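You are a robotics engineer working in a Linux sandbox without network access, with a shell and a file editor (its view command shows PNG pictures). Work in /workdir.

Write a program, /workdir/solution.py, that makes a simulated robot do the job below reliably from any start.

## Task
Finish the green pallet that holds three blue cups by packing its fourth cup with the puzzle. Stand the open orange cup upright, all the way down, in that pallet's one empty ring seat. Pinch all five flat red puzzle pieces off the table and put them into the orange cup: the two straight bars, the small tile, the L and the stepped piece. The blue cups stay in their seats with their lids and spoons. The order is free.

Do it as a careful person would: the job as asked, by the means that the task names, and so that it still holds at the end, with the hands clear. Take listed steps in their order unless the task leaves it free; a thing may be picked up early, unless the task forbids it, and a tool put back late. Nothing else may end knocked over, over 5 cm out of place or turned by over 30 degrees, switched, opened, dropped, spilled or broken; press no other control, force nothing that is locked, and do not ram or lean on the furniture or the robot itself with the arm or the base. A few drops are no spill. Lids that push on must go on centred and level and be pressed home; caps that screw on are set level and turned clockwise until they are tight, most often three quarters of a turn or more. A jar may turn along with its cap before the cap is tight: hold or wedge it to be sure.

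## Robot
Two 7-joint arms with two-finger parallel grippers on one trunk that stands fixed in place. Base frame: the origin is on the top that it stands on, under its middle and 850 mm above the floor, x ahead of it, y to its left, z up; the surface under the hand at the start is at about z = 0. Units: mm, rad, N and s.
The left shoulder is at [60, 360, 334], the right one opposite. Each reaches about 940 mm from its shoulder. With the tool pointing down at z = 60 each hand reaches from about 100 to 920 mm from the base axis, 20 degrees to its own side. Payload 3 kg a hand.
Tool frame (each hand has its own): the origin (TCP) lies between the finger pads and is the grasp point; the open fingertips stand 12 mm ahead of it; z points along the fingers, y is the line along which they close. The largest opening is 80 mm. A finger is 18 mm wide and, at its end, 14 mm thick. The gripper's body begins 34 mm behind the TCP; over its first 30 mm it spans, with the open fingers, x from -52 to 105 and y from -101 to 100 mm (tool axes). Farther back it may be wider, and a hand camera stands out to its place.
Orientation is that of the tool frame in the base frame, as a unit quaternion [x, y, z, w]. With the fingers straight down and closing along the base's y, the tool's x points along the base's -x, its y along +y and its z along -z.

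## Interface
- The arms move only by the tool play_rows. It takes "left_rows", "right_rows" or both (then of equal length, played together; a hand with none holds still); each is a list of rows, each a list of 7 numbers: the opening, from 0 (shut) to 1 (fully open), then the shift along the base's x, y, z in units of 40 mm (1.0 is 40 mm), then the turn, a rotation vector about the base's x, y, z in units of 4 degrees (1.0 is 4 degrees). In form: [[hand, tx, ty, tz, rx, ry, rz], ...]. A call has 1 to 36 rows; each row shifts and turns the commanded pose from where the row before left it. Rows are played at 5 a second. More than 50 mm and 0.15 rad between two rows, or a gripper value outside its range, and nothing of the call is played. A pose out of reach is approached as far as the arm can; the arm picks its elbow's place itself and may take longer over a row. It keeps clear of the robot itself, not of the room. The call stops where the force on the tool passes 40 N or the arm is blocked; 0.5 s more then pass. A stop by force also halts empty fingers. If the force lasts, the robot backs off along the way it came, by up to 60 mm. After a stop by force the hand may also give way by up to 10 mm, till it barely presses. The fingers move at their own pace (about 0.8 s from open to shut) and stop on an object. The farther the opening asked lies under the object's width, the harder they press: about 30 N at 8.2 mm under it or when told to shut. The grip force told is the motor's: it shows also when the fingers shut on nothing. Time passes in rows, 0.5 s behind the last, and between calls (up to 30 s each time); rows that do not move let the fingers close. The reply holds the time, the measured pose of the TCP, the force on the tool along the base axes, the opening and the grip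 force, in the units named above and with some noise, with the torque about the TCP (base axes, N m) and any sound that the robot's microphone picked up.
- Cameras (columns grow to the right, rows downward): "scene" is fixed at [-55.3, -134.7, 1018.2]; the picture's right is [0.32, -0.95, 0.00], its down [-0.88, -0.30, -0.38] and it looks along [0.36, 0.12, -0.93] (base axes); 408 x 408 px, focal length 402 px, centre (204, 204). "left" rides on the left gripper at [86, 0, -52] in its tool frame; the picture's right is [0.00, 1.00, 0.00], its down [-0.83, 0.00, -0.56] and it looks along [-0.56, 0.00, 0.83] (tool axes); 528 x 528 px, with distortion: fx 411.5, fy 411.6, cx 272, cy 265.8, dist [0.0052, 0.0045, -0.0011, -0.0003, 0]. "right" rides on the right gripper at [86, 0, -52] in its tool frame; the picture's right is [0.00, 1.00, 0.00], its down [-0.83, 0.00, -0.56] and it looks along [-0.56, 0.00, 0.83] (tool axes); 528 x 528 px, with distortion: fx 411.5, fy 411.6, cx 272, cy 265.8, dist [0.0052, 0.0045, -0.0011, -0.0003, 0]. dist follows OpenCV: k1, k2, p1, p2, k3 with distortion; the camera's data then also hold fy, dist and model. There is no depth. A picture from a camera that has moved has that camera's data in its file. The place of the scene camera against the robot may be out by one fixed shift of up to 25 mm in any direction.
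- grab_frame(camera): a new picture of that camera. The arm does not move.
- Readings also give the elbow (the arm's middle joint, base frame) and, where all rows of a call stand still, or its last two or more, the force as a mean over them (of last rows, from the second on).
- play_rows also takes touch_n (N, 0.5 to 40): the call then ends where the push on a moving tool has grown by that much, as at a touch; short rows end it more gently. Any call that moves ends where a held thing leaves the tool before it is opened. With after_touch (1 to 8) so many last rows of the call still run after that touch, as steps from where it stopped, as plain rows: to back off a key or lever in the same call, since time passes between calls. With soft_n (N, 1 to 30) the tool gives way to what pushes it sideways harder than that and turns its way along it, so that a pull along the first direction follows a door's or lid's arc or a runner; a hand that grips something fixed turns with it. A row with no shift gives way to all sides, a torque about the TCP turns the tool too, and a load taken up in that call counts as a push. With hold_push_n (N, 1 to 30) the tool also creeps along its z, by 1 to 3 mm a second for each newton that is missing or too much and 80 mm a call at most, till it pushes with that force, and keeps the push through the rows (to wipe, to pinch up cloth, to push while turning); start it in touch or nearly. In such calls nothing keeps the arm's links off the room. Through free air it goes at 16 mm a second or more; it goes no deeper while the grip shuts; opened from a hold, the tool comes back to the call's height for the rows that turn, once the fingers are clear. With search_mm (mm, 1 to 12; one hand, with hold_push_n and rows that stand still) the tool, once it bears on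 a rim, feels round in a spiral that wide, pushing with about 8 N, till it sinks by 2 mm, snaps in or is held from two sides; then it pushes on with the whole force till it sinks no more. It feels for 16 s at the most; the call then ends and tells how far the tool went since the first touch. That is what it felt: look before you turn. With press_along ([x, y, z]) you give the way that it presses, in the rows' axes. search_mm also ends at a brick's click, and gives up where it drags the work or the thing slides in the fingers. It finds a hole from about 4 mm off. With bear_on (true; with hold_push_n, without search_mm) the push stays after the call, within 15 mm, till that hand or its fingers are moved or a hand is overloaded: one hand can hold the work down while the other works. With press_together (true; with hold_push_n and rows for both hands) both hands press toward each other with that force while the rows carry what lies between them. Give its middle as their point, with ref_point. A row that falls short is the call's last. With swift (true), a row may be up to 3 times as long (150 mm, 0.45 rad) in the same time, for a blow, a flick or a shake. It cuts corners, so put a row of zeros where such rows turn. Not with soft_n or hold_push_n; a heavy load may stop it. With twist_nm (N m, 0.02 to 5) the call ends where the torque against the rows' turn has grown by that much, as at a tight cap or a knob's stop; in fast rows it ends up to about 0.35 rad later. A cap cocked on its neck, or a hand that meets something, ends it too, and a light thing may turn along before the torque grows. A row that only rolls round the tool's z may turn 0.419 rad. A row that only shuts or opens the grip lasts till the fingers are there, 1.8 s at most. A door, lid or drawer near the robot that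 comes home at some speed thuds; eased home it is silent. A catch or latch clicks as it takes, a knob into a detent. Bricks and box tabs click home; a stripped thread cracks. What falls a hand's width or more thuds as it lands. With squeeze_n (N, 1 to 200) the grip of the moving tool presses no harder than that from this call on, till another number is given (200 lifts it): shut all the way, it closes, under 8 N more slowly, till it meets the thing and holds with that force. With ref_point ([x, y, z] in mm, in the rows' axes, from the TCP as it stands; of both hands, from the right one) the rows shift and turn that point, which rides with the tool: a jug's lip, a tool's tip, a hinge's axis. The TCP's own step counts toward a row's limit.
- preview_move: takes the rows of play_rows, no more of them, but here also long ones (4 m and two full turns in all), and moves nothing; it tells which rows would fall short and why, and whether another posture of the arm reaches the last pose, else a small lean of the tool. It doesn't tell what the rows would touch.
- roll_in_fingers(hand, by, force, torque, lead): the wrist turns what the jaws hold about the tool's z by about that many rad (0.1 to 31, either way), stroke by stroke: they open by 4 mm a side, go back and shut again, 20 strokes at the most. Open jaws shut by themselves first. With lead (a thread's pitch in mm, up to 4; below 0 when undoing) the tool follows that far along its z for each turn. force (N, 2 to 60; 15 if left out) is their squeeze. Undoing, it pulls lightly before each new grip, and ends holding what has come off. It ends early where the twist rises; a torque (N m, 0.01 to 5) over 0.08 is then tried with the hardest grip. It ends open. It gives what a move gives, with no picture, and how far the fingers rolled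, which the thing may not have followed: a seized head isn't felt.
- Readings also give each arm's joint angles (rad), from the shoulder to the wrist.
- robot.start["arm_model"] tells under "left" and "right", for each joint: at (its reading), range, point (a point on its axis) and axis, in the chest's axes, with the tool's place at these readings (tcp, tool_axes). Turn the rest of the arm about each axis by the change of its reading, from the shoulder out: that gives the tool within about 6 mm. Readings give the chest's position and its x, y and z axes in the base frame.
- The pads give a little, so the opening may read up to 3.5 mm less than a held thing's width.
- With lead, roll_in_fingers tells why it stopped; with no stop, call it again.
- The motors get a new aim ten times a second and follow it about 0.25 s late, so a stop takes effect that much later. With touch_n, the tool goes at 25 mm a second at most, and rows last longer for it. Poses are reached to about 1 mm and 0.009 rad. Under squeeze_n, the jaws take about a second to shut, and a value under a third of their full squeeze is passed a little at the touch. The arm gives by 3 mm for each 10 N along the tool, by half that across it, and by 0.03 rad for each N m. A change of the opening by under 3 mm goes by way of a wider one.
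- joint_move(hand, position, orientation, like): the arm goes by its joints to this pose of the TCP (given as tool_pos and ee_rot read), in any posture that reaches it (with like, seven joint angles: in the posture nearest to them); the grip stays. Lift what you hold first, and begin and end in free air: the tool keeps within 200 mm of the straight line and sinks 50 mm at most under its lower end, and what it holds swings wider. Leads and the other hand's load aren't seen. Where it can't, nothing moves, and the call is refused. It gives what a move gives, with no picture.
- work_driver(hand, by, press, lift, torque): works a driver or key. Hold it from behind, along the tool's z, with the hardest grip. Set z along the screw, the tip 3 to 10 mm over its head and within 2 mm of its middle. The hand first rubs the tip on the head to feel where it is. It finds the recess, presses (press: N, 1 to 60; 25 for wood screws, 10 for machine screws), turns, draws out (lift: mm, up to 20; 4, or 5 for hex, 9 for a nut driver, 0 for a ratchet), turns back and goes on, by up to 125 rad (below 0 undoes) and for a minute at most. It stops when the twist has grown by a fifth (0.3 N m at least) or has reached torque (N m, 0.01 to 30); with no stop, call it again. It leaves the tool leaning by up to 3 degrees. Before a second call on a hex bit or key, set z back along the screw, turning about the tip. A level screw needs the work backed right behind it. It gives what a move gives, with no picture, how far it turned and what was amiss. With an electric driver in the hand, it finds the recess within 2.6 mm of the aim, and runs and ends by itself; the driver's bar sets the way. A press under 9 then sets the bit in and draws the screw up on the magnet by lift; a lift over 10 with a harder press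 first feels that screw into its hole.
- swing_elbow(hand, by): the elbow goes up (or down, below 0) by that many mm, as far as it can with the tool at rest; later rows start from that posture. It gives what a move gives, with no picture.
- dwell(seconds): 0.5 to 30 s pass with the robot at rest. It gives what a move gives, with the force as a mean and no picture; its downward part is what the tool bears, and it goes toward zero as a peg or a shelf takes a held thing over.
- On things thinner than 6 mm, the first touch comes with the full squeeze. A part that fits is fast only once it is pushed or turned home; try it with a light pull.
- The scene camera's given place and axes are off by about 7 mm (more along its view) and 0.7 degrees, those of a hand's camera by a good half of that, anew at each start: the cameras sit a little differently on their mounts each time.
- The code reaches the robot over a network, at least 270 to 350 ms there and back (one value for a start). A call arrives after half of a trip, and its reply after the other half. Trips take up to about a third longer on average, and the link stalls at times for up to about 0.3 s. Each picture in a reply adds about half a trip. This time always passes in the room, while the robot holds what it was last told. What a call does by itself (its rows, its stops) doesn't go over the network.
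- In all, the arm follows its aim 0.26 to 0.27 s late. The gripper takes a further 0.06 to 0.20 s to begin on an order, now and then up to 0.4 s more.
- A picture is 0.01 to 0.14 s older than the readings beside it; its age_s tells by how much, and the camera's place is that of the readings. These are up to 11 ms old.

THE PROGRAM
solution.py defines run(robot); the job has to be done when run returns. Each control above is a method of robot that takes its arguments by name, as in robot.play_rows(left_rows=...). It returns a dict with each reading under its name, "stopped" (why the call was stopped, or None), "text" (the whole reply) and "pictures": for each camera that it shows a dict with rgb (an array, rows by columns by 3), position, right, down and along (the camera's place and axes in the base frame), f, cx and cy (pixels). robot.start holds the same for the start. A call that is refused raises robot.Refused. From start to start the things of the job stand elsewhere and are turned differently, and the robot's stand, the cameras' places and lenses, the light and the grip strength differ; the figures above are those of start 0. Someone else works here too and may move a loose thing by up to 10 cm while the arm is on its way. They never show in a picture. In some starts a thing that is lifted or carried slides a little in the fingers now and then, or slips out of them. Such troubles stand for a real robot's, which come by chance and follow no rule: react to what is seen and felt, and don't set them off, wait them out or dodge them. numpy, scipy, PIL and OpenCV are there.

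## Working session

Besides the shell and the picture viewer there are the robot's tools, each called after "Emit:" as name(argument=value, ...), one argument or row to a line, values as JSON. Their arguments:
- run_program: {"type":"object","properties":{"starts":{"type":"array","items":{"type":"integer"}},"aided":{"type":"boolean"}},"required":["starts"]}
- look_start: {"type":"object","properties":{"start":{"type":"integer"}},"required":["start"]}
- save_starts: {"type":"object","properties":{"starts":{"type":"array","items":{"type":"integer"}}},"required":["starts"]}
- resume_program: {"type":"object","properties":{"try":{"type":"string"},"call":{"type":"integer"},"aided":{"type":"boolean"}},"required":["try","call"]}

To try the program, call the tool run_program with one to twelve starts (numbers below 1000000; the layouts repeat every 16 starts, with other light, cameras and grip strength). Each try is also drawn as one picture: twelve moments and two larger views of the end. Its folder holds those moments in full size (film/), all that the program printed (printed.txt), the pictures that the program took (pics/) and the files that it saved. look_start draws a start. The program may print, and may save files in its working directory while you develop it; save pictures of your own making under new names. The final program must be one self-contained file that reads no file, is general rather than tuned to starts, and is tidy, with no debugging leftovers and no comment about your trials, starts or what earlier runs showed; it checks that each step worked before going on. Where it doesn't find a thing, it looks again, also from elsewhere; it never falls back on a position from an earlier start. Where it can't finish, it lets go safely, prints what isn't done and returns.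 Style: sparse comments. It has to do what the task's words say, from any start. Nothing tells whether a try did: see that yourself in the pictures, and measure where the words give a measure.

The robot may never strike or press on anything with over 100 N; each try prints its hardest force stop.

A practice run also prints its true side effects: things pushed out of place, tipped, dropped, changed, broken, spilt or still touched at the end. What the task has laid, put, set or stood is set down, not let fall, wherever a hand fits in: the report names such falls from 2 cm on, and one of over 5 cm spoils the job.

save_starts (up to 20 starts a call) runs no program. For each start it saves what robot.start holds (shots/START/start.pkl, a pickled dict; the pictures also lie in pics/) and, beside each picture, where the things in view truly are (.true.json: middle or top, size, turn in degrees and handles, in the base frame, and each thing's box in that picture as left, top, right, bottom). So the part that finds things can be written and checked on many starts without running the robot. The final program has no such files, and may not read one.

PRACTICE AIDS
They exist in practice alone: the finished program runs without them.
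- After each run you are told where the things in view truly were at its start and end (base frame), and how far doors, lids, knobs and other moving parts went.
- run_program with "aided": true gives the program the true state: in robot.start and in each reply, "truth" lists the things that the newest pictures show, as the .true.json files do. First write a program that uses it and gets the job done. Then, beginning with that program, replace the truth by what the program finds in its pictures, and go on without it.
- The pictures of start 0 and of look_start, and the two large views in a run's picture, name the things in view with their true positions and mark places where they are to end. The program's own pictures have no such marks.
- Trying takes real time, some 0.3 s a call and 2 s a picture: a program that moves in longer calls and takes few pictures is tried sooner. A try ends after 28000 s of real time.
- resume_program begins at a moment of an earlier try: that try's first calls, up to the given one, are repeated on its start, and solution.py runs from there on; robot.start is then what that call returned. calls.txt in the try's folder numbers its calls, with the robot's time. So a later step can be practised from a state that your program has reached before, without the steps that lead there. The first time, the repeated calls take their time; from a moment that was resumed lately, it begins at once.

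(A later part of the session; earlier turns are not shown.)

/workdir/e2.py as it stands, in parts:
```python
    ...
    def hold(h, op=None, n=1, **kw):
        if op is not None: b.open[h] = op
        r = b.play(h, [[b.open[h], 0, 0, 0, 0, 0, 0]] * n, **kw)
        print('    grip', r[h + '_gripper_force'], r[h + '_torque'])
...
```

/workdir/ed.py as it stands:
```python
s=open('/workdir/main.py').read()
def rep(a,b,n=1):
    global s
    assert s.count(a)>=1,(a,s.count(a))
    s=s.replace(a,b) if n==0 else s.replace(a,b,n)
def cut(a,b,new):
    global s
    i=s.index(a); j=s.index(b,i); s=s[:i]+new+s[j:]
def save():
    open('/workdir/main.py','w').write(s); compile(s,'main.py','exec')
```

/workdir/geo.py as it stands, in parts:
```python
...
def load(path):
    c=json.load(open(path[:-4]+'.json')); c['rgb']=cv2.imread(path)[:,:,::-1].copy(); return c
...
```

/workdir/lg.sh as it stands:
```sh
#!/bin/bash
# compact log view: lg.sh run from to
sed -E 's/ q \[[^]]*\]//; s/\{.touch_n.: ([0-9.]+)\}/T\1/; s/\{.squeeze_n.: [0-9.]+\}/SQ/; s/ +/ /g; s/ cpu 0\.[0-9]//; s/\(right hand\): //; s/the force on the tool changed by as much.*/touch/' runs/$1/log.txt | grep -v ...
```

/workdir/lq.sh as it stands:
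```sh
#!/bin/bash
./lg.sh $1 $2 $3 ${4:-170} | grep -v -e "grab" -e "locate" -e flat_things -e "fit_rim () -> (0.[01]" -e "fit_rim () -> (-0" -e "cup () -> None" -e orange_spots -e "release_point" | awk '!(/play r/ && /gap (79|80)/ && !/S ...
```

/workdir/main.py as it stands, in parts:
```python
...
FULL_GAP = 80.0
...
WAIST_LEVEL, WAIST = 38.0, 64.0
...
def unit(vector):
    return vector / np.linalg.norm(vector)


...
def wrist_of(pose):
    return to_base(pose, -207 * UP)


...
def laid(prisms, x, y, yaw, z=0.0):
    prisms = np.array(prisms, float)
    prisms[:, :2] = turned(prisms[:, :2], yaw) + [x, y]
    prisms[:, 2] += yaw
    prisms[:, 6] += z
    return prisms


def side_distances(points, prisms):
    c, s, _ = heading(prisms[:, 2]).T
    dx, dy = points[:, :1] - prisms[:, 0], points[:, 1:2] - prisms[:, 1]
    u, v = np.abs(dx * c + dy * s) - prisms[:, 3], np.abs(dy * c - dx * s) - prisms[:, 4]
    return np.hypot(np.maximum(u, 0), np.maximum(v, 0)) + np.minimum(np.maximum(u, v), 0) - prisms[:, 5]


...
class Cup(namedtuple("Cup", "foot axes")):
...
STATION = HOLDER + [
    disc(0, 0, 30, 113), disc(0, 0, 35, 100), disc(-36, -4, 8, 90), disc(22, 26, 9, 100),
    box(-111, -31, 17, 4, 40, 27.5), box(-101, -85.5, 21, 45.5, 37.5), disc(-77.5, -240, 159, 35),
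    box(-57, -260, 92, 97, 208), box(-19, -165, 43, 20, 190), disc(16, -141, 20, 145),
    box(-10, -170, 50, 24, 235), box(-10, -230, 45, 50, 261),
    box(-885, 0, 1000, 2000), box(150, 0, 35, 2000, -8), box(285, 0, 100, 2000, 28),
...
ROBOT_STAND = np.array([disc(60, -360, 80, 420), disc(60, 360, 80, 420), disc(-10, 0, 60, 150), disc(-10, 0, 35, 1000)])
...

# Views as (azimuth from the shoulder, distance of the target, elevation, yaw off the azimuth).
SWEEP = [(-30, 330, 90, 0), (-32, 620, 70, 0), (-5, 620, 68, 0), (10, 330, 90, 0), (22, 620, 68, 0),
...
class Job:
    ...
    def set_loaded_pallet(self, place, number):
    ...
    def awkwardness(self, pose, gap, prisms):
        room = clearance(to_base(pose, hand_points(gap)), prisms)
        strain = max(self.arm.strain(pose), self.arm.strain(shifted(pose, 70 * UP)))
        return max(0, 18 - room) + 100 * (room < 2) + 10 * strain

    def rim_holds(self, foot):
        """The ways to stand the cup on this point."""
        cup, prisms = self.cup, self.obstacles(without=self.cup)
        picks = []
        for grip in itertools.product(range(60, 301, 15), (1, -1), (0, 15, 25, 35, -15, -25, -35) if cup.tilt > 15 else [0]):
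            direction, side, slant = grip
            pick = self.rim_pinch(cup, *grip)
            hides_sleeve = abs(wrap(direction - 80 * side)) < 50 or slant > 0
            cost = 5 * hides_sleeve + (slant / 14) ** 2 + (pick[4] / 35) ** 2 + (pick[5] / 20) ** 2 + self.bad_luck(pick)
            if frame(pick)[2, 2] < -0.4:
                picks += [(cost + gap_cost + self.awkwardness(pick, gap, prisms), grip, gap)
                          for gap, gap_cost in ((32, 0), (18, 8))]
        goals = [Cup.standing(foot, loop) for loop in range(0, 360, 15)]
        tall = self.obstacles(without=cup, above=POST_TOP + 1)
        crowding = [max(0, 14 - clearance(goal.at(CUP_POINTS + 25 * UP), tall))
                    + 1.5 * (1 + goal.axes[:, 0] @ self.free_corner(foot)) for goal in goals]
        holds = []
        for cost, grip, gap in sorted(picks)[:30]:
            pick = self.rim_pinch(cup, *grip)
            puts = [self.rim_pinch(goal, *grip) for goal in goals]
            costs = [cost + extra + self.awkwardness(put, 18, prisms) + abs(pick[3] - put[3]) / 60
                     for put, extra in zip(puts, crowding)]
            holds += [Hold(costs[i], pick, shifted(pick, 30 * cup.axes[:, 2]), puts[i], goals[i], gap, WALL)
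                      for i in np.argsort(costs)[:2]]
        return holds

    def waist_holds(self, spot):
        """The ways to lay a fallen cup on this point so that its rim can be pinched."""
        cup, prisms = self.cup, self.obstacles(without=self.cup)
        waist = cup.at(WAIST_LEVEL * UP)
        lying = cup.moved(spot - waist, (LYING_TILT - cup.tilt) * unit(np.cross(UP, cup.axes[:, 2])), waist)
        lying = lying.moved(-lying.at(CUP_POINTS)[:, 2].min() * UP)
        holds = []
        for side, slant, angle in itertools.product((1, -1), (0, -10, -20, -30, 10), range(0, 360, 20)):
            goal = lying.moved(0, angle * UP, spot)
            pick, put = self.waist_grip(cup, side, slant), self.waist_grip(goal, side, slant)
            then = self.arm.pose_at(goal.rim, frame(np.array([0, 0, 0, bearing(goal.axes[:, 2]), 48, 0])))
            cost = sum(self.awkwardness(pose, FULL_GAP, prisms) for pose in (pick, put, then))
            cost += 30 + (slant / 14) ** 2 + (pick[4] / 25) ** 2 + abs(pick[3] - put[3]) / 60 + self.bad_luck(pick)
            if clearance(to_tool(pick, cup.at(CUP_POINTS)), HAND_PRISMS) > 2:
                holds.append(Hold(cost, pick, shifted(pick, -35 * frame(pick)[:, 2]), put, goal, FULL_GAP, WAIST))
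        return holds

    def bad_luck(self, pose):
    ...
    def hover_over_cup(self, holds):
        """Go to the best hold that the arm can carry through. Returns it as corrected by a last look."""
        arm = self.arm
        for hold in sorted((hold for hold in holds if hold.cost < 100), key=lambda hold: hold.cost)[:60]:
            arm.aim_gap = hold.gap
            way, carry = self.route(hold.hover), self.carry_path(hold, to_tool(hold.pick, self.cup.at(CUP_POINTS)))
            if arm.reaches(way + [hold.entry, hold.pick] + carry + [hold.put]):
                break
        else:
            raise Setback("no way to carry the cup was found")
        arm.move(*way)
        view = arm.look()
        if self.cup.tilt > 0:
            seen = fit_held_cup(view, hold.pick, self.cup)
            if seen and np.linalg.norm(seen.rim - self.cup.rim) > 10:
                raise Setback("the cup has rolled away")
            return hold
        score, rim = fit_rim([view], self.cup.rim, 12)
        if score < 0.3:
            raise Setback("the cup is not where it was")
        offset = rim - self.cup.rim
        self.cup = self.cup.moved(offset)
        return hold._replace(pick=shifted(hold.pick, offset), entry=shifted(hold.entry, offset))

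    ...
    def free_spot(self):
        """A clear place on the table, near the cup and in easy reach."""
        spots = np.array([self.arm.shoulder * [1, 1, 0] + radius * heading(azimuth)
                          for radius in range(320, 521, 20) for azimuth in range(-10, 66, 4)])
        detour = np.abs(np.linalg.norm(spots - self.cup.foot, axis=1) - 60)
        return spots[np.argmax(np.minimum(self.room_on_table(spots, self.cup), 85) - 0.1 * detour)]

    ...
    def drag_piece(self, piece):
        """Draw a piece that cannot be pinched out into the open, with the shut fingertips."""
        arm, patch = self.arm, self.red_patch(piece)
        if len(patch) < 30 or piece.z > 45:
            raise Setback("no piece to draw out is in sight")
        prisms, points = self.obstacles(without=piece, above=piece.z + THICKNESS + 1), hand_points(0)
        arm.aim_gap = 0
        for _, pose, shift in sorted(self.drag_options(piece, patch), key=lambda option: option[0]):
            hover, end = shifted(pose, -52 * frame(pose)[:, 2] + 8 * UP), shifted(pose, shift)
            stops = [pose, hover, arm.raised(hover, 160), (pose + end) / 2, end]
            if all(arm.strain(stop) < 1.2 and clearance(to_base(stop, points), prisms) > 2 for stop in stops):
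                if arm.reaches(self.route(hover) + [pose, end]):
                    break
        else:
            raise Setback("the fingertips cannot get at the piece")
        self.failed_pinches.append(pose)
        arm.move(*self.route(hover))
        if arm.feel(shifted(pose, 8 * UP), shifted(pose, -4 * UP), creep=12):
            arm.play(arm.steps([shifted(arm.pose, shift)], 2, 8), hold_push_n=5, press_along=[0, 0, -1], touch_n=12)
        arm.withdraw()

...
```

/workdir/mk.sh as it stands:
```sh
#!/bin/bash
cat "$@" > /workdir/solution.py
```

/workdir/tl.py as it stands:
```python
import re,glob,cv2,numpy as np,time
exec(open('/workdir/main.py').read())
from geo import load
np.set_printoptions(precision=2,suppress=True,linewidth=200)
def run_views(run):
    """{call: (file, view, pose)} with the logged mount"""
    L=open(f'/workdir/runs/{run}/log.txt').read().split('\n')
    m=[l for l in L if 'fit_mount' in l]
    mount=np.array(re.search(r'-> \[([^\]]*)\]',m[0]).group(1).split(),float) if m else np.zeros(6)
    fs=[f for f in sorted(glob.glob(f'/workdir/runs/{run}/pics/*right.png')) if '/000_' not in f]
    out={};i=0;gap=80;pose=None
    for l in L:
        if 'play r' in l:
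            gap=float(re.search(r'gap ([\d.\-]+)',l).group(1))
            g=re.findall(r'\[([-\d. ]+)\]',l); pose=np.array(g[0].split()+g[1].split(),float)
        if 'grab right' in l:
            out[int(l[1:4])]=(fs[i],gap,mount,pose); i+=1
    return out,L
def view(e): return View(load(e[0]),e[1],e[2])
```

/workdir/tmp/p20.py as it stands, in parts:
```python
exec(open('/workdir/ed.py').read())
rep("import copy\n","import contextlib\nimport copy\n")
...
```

View /workdir/tmp/o.png

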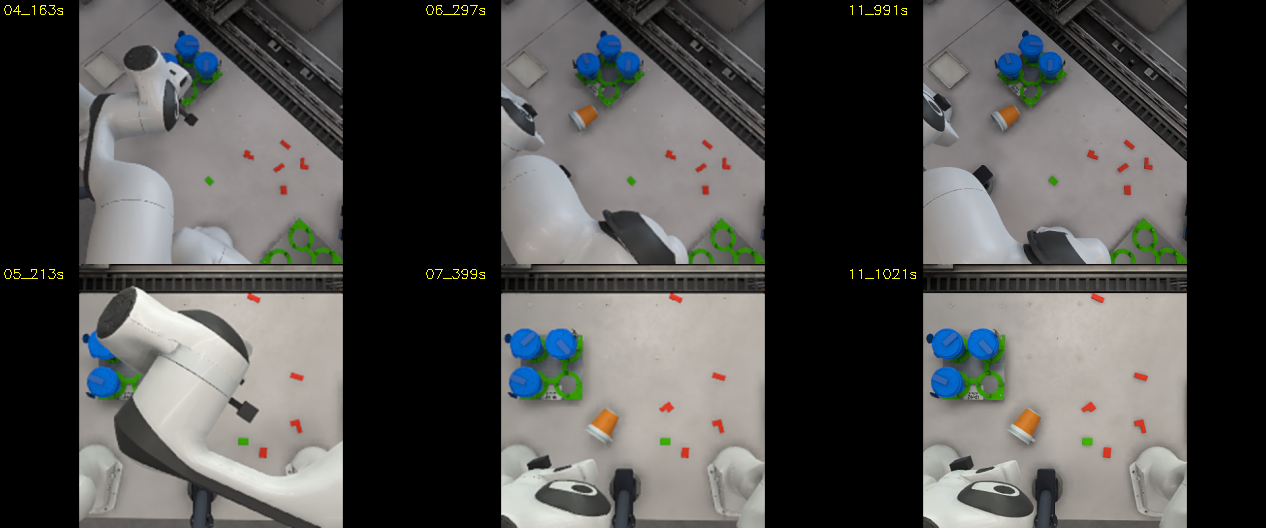

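```bash
cd /workdir && ./lq.sh 021_start203 100 470 150 | grep -e '!!' -e "choose_pinch" -e "T3.0.*touch" -e red_patch -e hold_push -e DROP | sed -E 's/\), \(\[.*//' | head -70
```

```text
120 choose_pinch () -> (Pinch([ 492.23 -382.94 12. 117.97 0. 0. ] gap 31.0 w 17.0
126 DROP piece back 45.69994944275541 [456.5 79.66 179.03 161.79 -0. 0. ]
128 !! put_in_cup dropped on purpose
130 choose_pinch () -> (Pinch([540.39 -16.18 13.26 111.03 -9. 0. ] gap 31.4 w 14.0
143 choose_pinch () -> (Pinch([471.29 12.55 12. 68.84 0. 0. ] gap 36.5 w 22.5
146 choose_pinch () -> (Pinch([446.97 8.56 14.02 143.35 -16. 0. ] gap 38.6 w 17.0
149 play r 17 T3.0 [447.6 8.4 24.7] [143.8 -15.9 -0. ] gap 38.3 STOP stopped in row 12 touch
149 !! pick_piece the fingers touched something above the piece's foot
151 choose_pinch () -> (Pinch([421.11 46.59 14.68 83.11 -25. 0. ] gap 41.5 w 24.0
154 choose_pinch () -> (Pinch([423.21 39.28 14.68 77.8 -25. 0. ] gap 32.4 w 15.0
157 choose_pinch () -> (Pinch([394.72 48.91 14.02 88.05 -16. 0. ] gap 31.0 w 17.0
160 play r 17 T3.0 [394.9 48.8 21.4] [ 88.1 -16. -0.1] gap 31.2 STOP stopped in row 15 touch
160 !! pick_piece the fingers touched something above the piece's foot
208 choose_pinch () -> (Pinch([471.29 14.32 12. 71.79 0. 0. ] gap 36.5 w 22.5
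211 play r 18 T3.0 [471.3 14.6 18.2] [72. -0.1 0.1] gap 36.8 STOP stopped in row 17 touch
211 !! pick_piece the fingers touched something above the piece's foot
213 choose_pinch () -> (Pinch([394.86 48.74 14.02 70. -16. 0. ] gap 38.6 w 17.0
216 play r 17 T3.0 [394.4 49.4 20.3] [ 69.7 -15.9 -0.1] gap 38.7 STOP stopped in row 15 touch
216 !! pick_piece the fingers touched something above the piece's foot
269 red_patch () -> arr(1821, 3)
272 play r 29 T3.0 [439.1 6.1 18.2] [79.2 0. 0.2] gap 0.2 STOP stopped in row 28 touch
273 play r 30 {'hold_push_n': 5, 'press_along': [0, 0, -1], 'touch_n': 12} [409.5 -43.7 18.2] [79.3 -0.2 0. ] gap 0.2 
275 choose_pinch () -> (Pinch([394.84 49.08 14.02 88.16 -16. 0. ] gap 31.0 w 17.0
278 play r 17 T3.0 [394.9 48.5 21. ] [ 88.2 -15.9 -0.1] gap 31.2 STOP stopped in row 13 touch
278 !! pick_piece the fingers touched something above the piece's foot
332 choose_pinch () -> (Pinch([418.65 -37.81 12. 163.29 0. 0. ] gap 31.0 w 17.0
345 choose_pinch () -> (Pinch([471.17 14.12 14.02 81.81 -16. 0. ] gap 40.0 w 22.5
363 red_patch () -> arr(1432, 3)
366 play r 28 T3.0 [389.1 37. 18.3] [85.2 0. 0.3] gap 0.0 STOP stopped in row 25 touch
367 play r 30 {'hold_push_n': 5, 'press_along': [0, 0, -1], 'touch_n': 12} [333.9 17.1 18.2] [85.2 -0. -0.3] gap 0.0 
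416 choose_pinch () -> (Pinch([340.22 29.19 12. 88.81 0. 0. ] gap 31.0 w 17.0
429 choose_pinch () -> (Pinch([421.38 44.9 14.68 81.16 -25. 0. ] gap 41.5 w 24.0
432 choose_pinch () -> (Pinch([422.2 50.39 14.68 83.43 -25. 0. ] gap 41.5 w 24.0
```

```bash
cd /workdir && ./lq.sh 021_start207 50 260 170 | grep -e '!!' -e "choose_pinch" -e "STOP" -e red_patch -e hold_push -e DROP -e "fit_piece.*Piece" -e SQ | grep -v "fit_piece () -> (0.0" | sed -E 's/\), \(\[.*//' | head -64; python3 - <<'E'
import sys; sys.path.insert(0,'/workdir')
from tl import *
V,L=run_views('021_start207')
ims=[]
for tgt in ([424,-726,52],[470,20,20]):
    c=[]
    for k in V:
        if k<400: continue
        pic=load(V[k][0]); d=np.array(tgt)-pic['position']; z=d@pic['along']; u=d@pic['right']/z; v=d@pic['down']/z
        if abs(u)<0.45 and -0.5<v<0.2: c.append((z,k,u,v))
    c.sort(); seen=[]
    for z,k,u,v in c:
        if len(seen)<3 and all(abs(u-a)+abs(v-b)+abs(z-zz)/200>0.05 for a,b,zz in seen):
            seen.append((u,v,z)); im=np.asarray(load(V[k][0])['rgb'])[...,2::-1]; x,y=int(272+411*u),int(266+411*v)
            im=cv2.copyMakeBorder(im,130,130,130,130,0)[y:y+260,x:x+260]; ims.append(cv2.resize(im,(440,440)))
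    while len(ims)%3: ims.append(np.zeros((440,440,3),np.uint8))
cv2.imwrite('tmp/o.png',np.vstack([np.hstack(ims[i:i+3]) for i in range(0,len(ims),3)]))
E
```

```text
51 choose_pinch () -> (Pinch([ 469.42 -307.1 12. 24.24 0. 0. ] gap 31.0 w 17.0
53 fit_piece () -> (0.92, Piece(bar 468.8 -307.6 0.0 yaw 204.4))
56 play r 3 SQ [ 469.5 -308.2 12.9] [24.2 0.1 -0.1] gap 16.6 
57 DROP piece back 49.252750823527194 [454.73 27.04 176.25 58.25 0.01 -0. ]
59 !! put_in_cup dropped on purpose
61 choose_pinch () -> (Pinch([ 411.56 -359. 12. 63.09 0. 0. ] gap 28.0 w 14.0
63 fit_piece () -> (0.92, Piece(L 408.1 -347.2 0.0 yaw 63.0))
66 play r 3 SQ [ 411.2 -360.3 13.5] [63. -0.1 -0.1] gap 13.4 
67 DROP piece back 63.95227556275428 [451.44 -5.24 172.91 105.09 -0.01 -0. ]
68 play r 24 [ 436.9 -128.8 147.3] [90.3 -0. 0.3] gap 0.2 STOP stopped in row 15 the held thing left the tool; the commanded pose is now th
69 !! put_in_cup dropped on purpose
71 choose_pinch () -> (Pinch([ 575.5 -264.8 12. 88.14 0. 0. ] gap 31.0 w 17.0
74 choose_pinch () -> (Pinch([ 594.67 -554.92 14.94 46.85 42. 0. ] gap 41.5 w 24.0
76 fit_piece () -> (0.88, Piece(tile 593.0 -556.8 0.0 yaw 236.7))
79 play r 3 SQ [ 593.2 -554.9 17.3] [46.8 42. 0.1] gap 23.0 
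80 DROP piece back 47.18523346709753 [463.97 28.94 180.06 108.12 2.8 0. ]
82 !! put_in_cup dropped on purpose
84 choose_pinch () -> (Pinch([ 423.09 -703.27 53.02 -93.29 -16. 0. ] gap 40.0 w 22.5
87 fit_piece () -> (0.85, Piece(stepped piece 429.8 -715.9 39.0 yaw 166.9))
89 play r 10 T3.0 [ 424.5 -700.7 51.8] [-93.3 -15.9 -0. ] gap 39.8 STOP stopped in row 9 touch
90 play r 3 SQ [ 424.2 -700.5 52.6] [-93.3 -15.9 -0. ] gap 21.9 
91 play r 5 [ 423.7 -685.5 99.6] [-93.3 -16. 0.2] gap 0.0 STOP stopped in row 5 the held thing left the tool; the commanded pose is now th
91 !! pick_piece a move ended early (stopped in row 5 the held thing left the tool; the commanded pose is now the measured one)
111 fit_piece () -> (0.91, Piece(L 407.9 -234.5 0.0 yaw 218.8))
111 fit_piece () -> (0.86, Piece(tile 538.4 -51.3 0.0 yaw 90.0))
111 fit_piece () -> (0.88, Piece(bar 525.4 39.0 30.0 yaw 207.1))
111 fit_piece () -> (0.91, Piece(bar 526.1 -190.1 0.0 yaw 92.4))
111 fit_piece () -> (0.62, Piece(bar 425.3 -715.9 48.0 yaw 352.7))
111 fit_piece () -> (0.86, Piece(tile 269.1 -247.7 0.0 yaw 90.0))
112 choose_pinch () -> (Pinch([ 526.13 -190.06 12. 92.41 0. 0. ] gap 31.0 w 17.0
114 fit_piece () -> (0.92, Piece(bar 526.4 -190.9 0.0 yaw 93.1))
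117 play r 3 SQ [ 526.8 -190.8 13.3] [92.4 -0.1 -0.1] gap 16.4 
118 DROP piece back 85.63452722075068 [473.96 -5.32 161.27 121.03 -0.02 -0. ]
120 !! put_in_cup dropped on purpose
122 choose_pinch () -> (Pinch([ 410.36 -221.58 12. 38.82 0. 0. ] gap 28.0 w 14.0
124 fit_piece () -> (0.92, Piece(L 407.3 -235.4 0.0 yaw 218.8))
127 play r 3 SQ [ 410.2 -222.9 13.7] [39. -0.1 0.1] gap 13.3 
128 DROP piece back 66.0826893367619 [448.02 22.91 169.69 58.05 0.01 0.02]
130 !! put_in_cup dropped on purpose
132 choose_pinch () -> (Pinch([538.42 -51.27 12. 90.03 0. 0. ] gap 38.0 w 24.0
134 fit_piece () -> (0.87, Piece(tile 538.5 -52.1 0.0 yaw 91.8))
137 play r 3 SQ [538.5 -51.8 13.9] [89.8 0.2 0.3] gap 23.1 
142 play r 3 SQ [453. 68. 112.9] [102.3 -0.1 -0.2] gap 28.0 
145 choose_pinch () -> (Pinch([ 425.27 -715.36 62.68 -87.33 -25. 0. ] gap 60.8 w 43.0
148 fit_piece () -> (0.66, Piece(bar 425.9 -705.5 48.0 yaw 348.0))
149 choose_pinch () -> (Pinch([ 415.74 -703.01 62.68 -42. -25. 0. ] gap 44.0 w 17.0
151 fit_piece () -> (0.68, Piece(stepped piece 417.5 -717.2 48.0 yaw 344.3))
152 choose_pinch () -> (Pinch([ 404.49 -706.04 62.68 -35.71 -25. 0. ] gap 36.5 w 15.0
154 fit_piece () -> (0.63, Piece(stepped piece 419.6 -718.4 48.0 yaw 352.3))
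155 choose_pinch () -> (Pinch([ 405.19 -709.07 62.68 -37.71 -25. 0. ] gap 41.7 w 15.0
157 fit_piece () -> (0.64, Piece(stepped piece 419.3 -718.6 48.0 yaw 351.7))
159 play r 9 T3.0 [ 405.7 -709.1 65.1] [-37.9 -25. 0. ] gap 42.2 STOP stopped in row 3 touch
160 play r 3 SQ [ 405.8 -709.1 66.3] [-37.9 -25. 0. ] gap 8.7 
161 play r 3 SQ [ 405.8 -709.1 66.3] [-37.9 -25. 0. ] gap 41.5 
161 !! pick_piece the piece is not squarely between the fingers
162 !! choose_pinch the hand cannot get at the bar
187 fit_piece () -> (0.74, Piece(L 434.1 10.9 12.0 yaw 239.1))
187 fit_piece () -> (0.91, Piece(bar 479.7 -28.1 0.0 yaw 297.0))
187 fit_piece () -> (0.88, Piece(bar 525.6 38.9 30.0 yaw 207.3))
187 fit_piece () -> (0.57, Piece(bar 425.1 -723.2 48.0 yaw 332.0))
187 fit_piece () -> (0.86, Piece(tile 269.9 -248.6 0.0 yaw 90.0))
188 choose_pinch () -> (Pinch([479.69 -28.36 14.02 96.95 -16. 0. ] gap 38.6 w 17.0
190 fit_piece () -> (0.92, Piece(bar 479.7 -28.8 0.0 yaw 296.8))
193 play r 3 SQ [480.4 -28.7 15.8] [ 97. -16. 0.1] gap 16.5 
```

View /workdir/tmp/o.png

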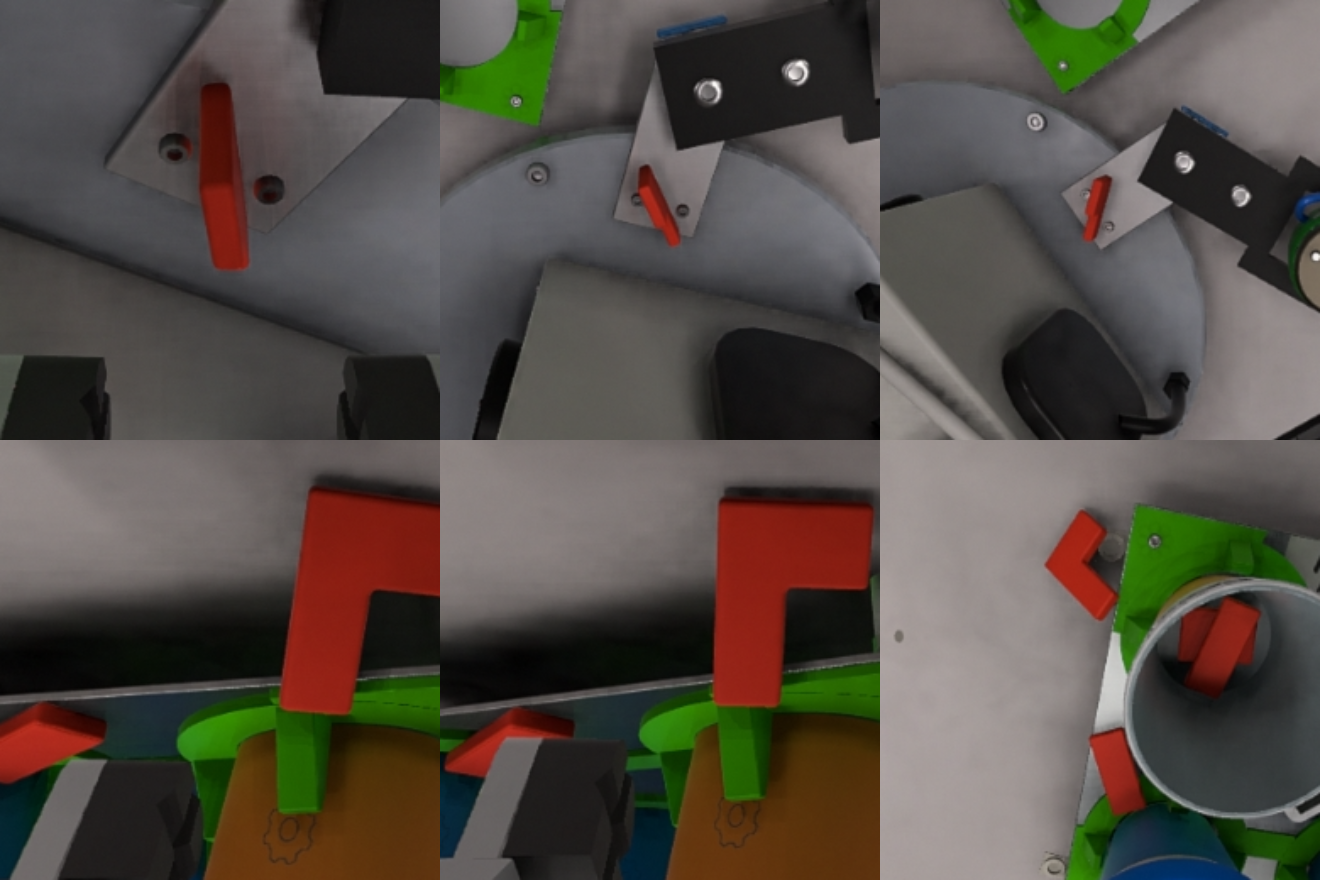

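```bash
cd /workdir && ./lq.sh 021_start207 196 420 150 | grep -e '!!' -e "choose_pinch" -e "STOP" -e red_patch -e hold_push -e DROP -e "fit_piece.*Piece" -e SQ | grep -v -e "fit_piece () -> (0.0" -e "tile 26" -e "tile 27" -e " -7[0-9][0-9]\." | sed -E 's/\), \(\[.*//' | head -50
```

```text
198 play r 3 SQ [453.5 68.4 108. ] [132.8 0. -0.3] gap 21.3 
206 red_patch () -> arr(485, 3)
206 !! drag_piece no piece to draw out is in sight
209 fit_piece () -> (0.78, Piece(stepped piece 430.3 -0.4 12.0 yaw 249.3))
210 choose_pinch () -> (Pinch([426.73 -10.06 26.68 79.34 -25. 0. ] gap 46.6 w 29.0
212 fit_piece () -> (0.78, Piece(bar 451.1 39.7 12.0 yaw 253.0))
212 !! choose_pinch the hand cannot get at the bar
212 !! choose_pinch the hand cannot get at the bar
231 fit_piece () -> (0.74, Piece(L 434.0 11.0 12.0 yaw 239.4))
231 fit_piece () -> (0.88, Piece(bar 525.8 39.2 29.0 yaw 207.4))
241 !! pick_piece the piece is not squarely between the fingers
245 fit_piece () -> (0.77, Piece(stepped piece 430.5 -0.2 12.0 yaw 249.9))
246 choose_pinch () -> (Pinch([426.96 -9.91 26.68 69.89 -25. 0. ] gap 43.0 w 29.0
248 fit_piece () -> (0.77, Piece(bar 455.2 40.6 12.0 yaw 247.1))
248 !! choose_pinch the hand cannot get at the bar
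256 red_patch () -> arr(642, 3)
256 !! drag_piece the fingertips cannot get at the piece
275 fit_piece () -> (0.75, Piece(L 434.1 11.2 12.0 yaw 240.0))
275 fit_piece () -> (0.88, Piece(bar 525.5 39.1 30.0 yaw 207.1))
281 red_patch () -> arr(494, 3)
281 !! drag_piece no piece to draw out is in sight
287 red_patch () -> arr(948, 3)
291 !! choose_pinch the hand cannot get at the bar
312 fit_piece () -> (0.74, Piece(L 434.1 11.2 12.0 yaw 239.4))
312 fit_piece () -> (0.87, Piece(bar 525.7 39.1 30.0 yaw 207.0))
319 fit_piece () -> (0.77, Piece(stepped piece 430.5 -0.4 12.0 yaw 250.0))
320 choose_pinch () -> (Pinch([426.99 -10.06 26.68 69.96 -25. 0. ] gap 43.0 w 29.0
322 fit_piece () -> (0.77, Piece(stepped piece 429.3 -1.8 12.0 yaw 245.6))
325 play r 3 SQ [425.2 -11.1 22.4] [ 69.7 -25. -0.1] gap 0.0 
326 play r 3 SQ [425.3 -11.2 22.3] [ 69.7 -25. -0.1] gap 42.8 
326 !! pick_piece the piece is not squarely between the fingers
335 red_patch () -> arr(651, 3)
335 !! drag_piece the fingertips cannot get at the piece
356 fit_piece () -> (0.74, Piece(L 434.1 11.2 12.0 yaw 239.1))
356 fit_piece () -> (0.87, Piece(bar 525.9 39.3 29.0 yaw 207.1))
362 red_patch () -> arr(498, 3)
362 !! drag_piece no piece to draw out is in sight
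368 red_patch () -> arr(948, 3)
371 play r 28 T3.0 [415.4 -2.7 25.4] [ 65. -15.2 0.3] gap 0.0 STOP stopped in row 28 touch
372 play r 31 {'hold_push_n': 5, 'press_along': [0, 0, -1], 'touch_n': 12} [390.3 -22.6 14.8] [ 65. -15.1 -0.1] gap 0.
373 !! choose_pinch the hand cannot get at the bar
392 fit_piece () -> (0.75, Piece(L 434.5 10.8 12.0 yaw 238.7))
392 fit_piece () -> (0.87, Piece(bar 525.6 39.0 30.0 yaw 207.0))
399 fit_piece () -> (0.78, Piece(stepped piece 430.5 -0.6 12.0 yaw 248.7))
400 choose_pinch () -> (Pinch([426.96 -10.21 26.68 88.65 -25. 0. ] gap 51.4 w 29.0
402 fit_piece () -> (0.79, Piece(bar 447.6 39.1 12.0 yaw 257.4))
402 !! choose_pinch the hand cannot get at the bar
408 red_patch () -> arr(664, 3)
408 !! drag_piece the fingertips cannot get at the piece
```

```bash
cd /workdir && cat > tmp/p21.py <<'E'
exec(open('/workdir/ed.py').read())
rep('''        return max(0, 18 - room) + 100 * (room < 2) + 10 * strain
''','''        forearm = np.linspace(self.arm.shoulder, wrist_of(pose), 7)[3:]
        elbow_room = side_distances(forearm, ROBOT_STAND[1:]).min()
        return max(0, 18 - room) + 100 * (room < 2) + 10 * strain + max(0, 120 - elbow_room) / 2
''')
rep('''                      for i in np.argsort(costs)[:2]]
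        return holds
''','''                      for i in np.argsort(costs)[:2]]
        return cheapest(holds, 30)
''')
rep('''put, goal, FULL_GAP, WAIST))
        return holds
''','''put, goal, FULL_GAP, WAIST))
        return cheapest(holds, 30)
''')
rep('''        for hold in sorted((hold for hold in holds if hold.cost < 100), key=lambda hold: hold.cost)[:60]:
''','''        for hold in cheapest(holds, 60):
''')
rep('''# Views as (azimuth''','''def cheapest(holds, count):
    return sorted((hold for hold in holds if hold.cost < 100), key=lambda hold: hold.cost)[:count]


# Views as (azimuth''')
rep("piece.z > 45:","piece.z > 60:")
save()
E
python3 tmp/p21.py; cat > tmp/h1.py <<'E'
import sys,pickle; sys.path.insert(0,'/workdir')
from tl import *
class R: start=pickle.load(open('shots/13/start.pkl','rb'))
for seat,foot,ax,lp in (((398,140),[298.9,121.9,27.7],[-.98,.1,.18],[-.01,.86,-.51]),((330,190),[237.9,46.3,28.2],[-.82,.53,.21],[-.55,-.66,-.52])):
    job=Job(R); job.set_loaded_pallet((*seat,0),0); job.station=laid(STATION,524,-608,0)
    z=unit(np.array(ax)); x=unit(np.array(lp)-z*(z@lp)); job.cup=Cup(np.array(foot),np.column_stack([x,np.cross(z,x),z]))
    spot=job.free_spot(); print(spot)
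    for hs in (job.rim_holds(spot),job.waist_holds(spot)):
        print(len(hs))
        for h in hs[:4]: print(round(h.cost,1),h.pick.round(),h.put.round(),wrist_of(h.pick).round(),h.goal.axes[:,2])
E
python3 tmp/h1.py
```

```text
[275.96  46.16   0.  ]
30
57.3 [210.  94.  54. 198.  41.  19.] [276.   8.  89. 186. -35. -10.] [ 68. 119. 203.] [0. 0. 1.]
57.5 [210.  94.  54. 198.  41.  19.] [266.   9.  89. 171. -35. -10.] [ 68. 119. 203.] [0. 0. 1.]
60.7 [219. 164.  62. 140.  35. -33.] [295.  79.  89. 144. -35.  10.] [ 71. 142. 206.] [0. 0. 1.]
60.8 [219. 164.  62. 140.  35. -33.] [303.  73.  89. 129. -35.  10.] [ 71. 142. 206.] [0. 0. 1.]
30
34.2 [263. 126.  42.  -6.  10.   0.] [275.  47.  43. 134.   8.   0.] [300. 122. 246.] [ 0.69 -0.71  0.14]
34.6 [262. 126.  43.  -6.   0.  -0.] [276.  46.  43. 134.  -2.   0.] [263. 126. 250.] [ 0.69 -0.71  0.14]
37.1 [263. 126.  42.  -6.  10.   0.] [277.  47.  43.  54.   8.   0.] [300. 122. 246.] [-0.58 -0.8   0.14]
37.4 [262. 126.  43.  -6.   0.  -0.] [276.  46.  43.  54.  -2.   0.] [263. 126. 250.] [-0.58 -0.8   0.14]
[247.79  -6.82   0.  ]
30
64.2 [187. 123.  58. 123.  39. -19.] [275.  20.  89. 129. -35.  10.] [ 64. 188. 211.] [0. 0. 1.]
64.3 [187. 123.  58. 123.  39. -19.] [281.  12.  89. 114. -35.  10.] [ 64. 188. 211.] [0. 0. 1.]
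69.5 [154.  67.  73. 190.  24.  44.] [248. -45.  89. 186. -35. -10.] [ 69. 198. 208.] [0. 0. 1.]
69.7 [154.  67.  73. 190.  24.  44.] [238. -44.  89. 171. -35. -10.] [ 69. 198. 208.] [0. 0. 1.]
30
31.2 [208.  66.  44. 147. -12.   0.] [248.  -8.  43.  87.  -8.   0.] [245.  42. 246.] [0.05 0.99 0.14]
31.5 [207.  66.  44. 147.  -2.   0.] [248.  -7.  43.  87.   2.   0.] [213.  62. 251.] [0.05 0.99 0.14]
31.6 [208.  66.  44. 147. -12.   0.] [247.  -8.  43.  67.  -8.  -0.] [245.  42. 246.] [0.38 0.91 0.14]
31.9 [207.  66.  44. 147.  -2.   0.] [248.  -7.  43.  67.   2.   0.] [213.  62. 251.] [0.38 0.91 0.14]
```

```bash
cd /workdir && cp main.py tmp/main_v022.py && ./mk.sh main.py dev.py
```

```text
(no output)
```

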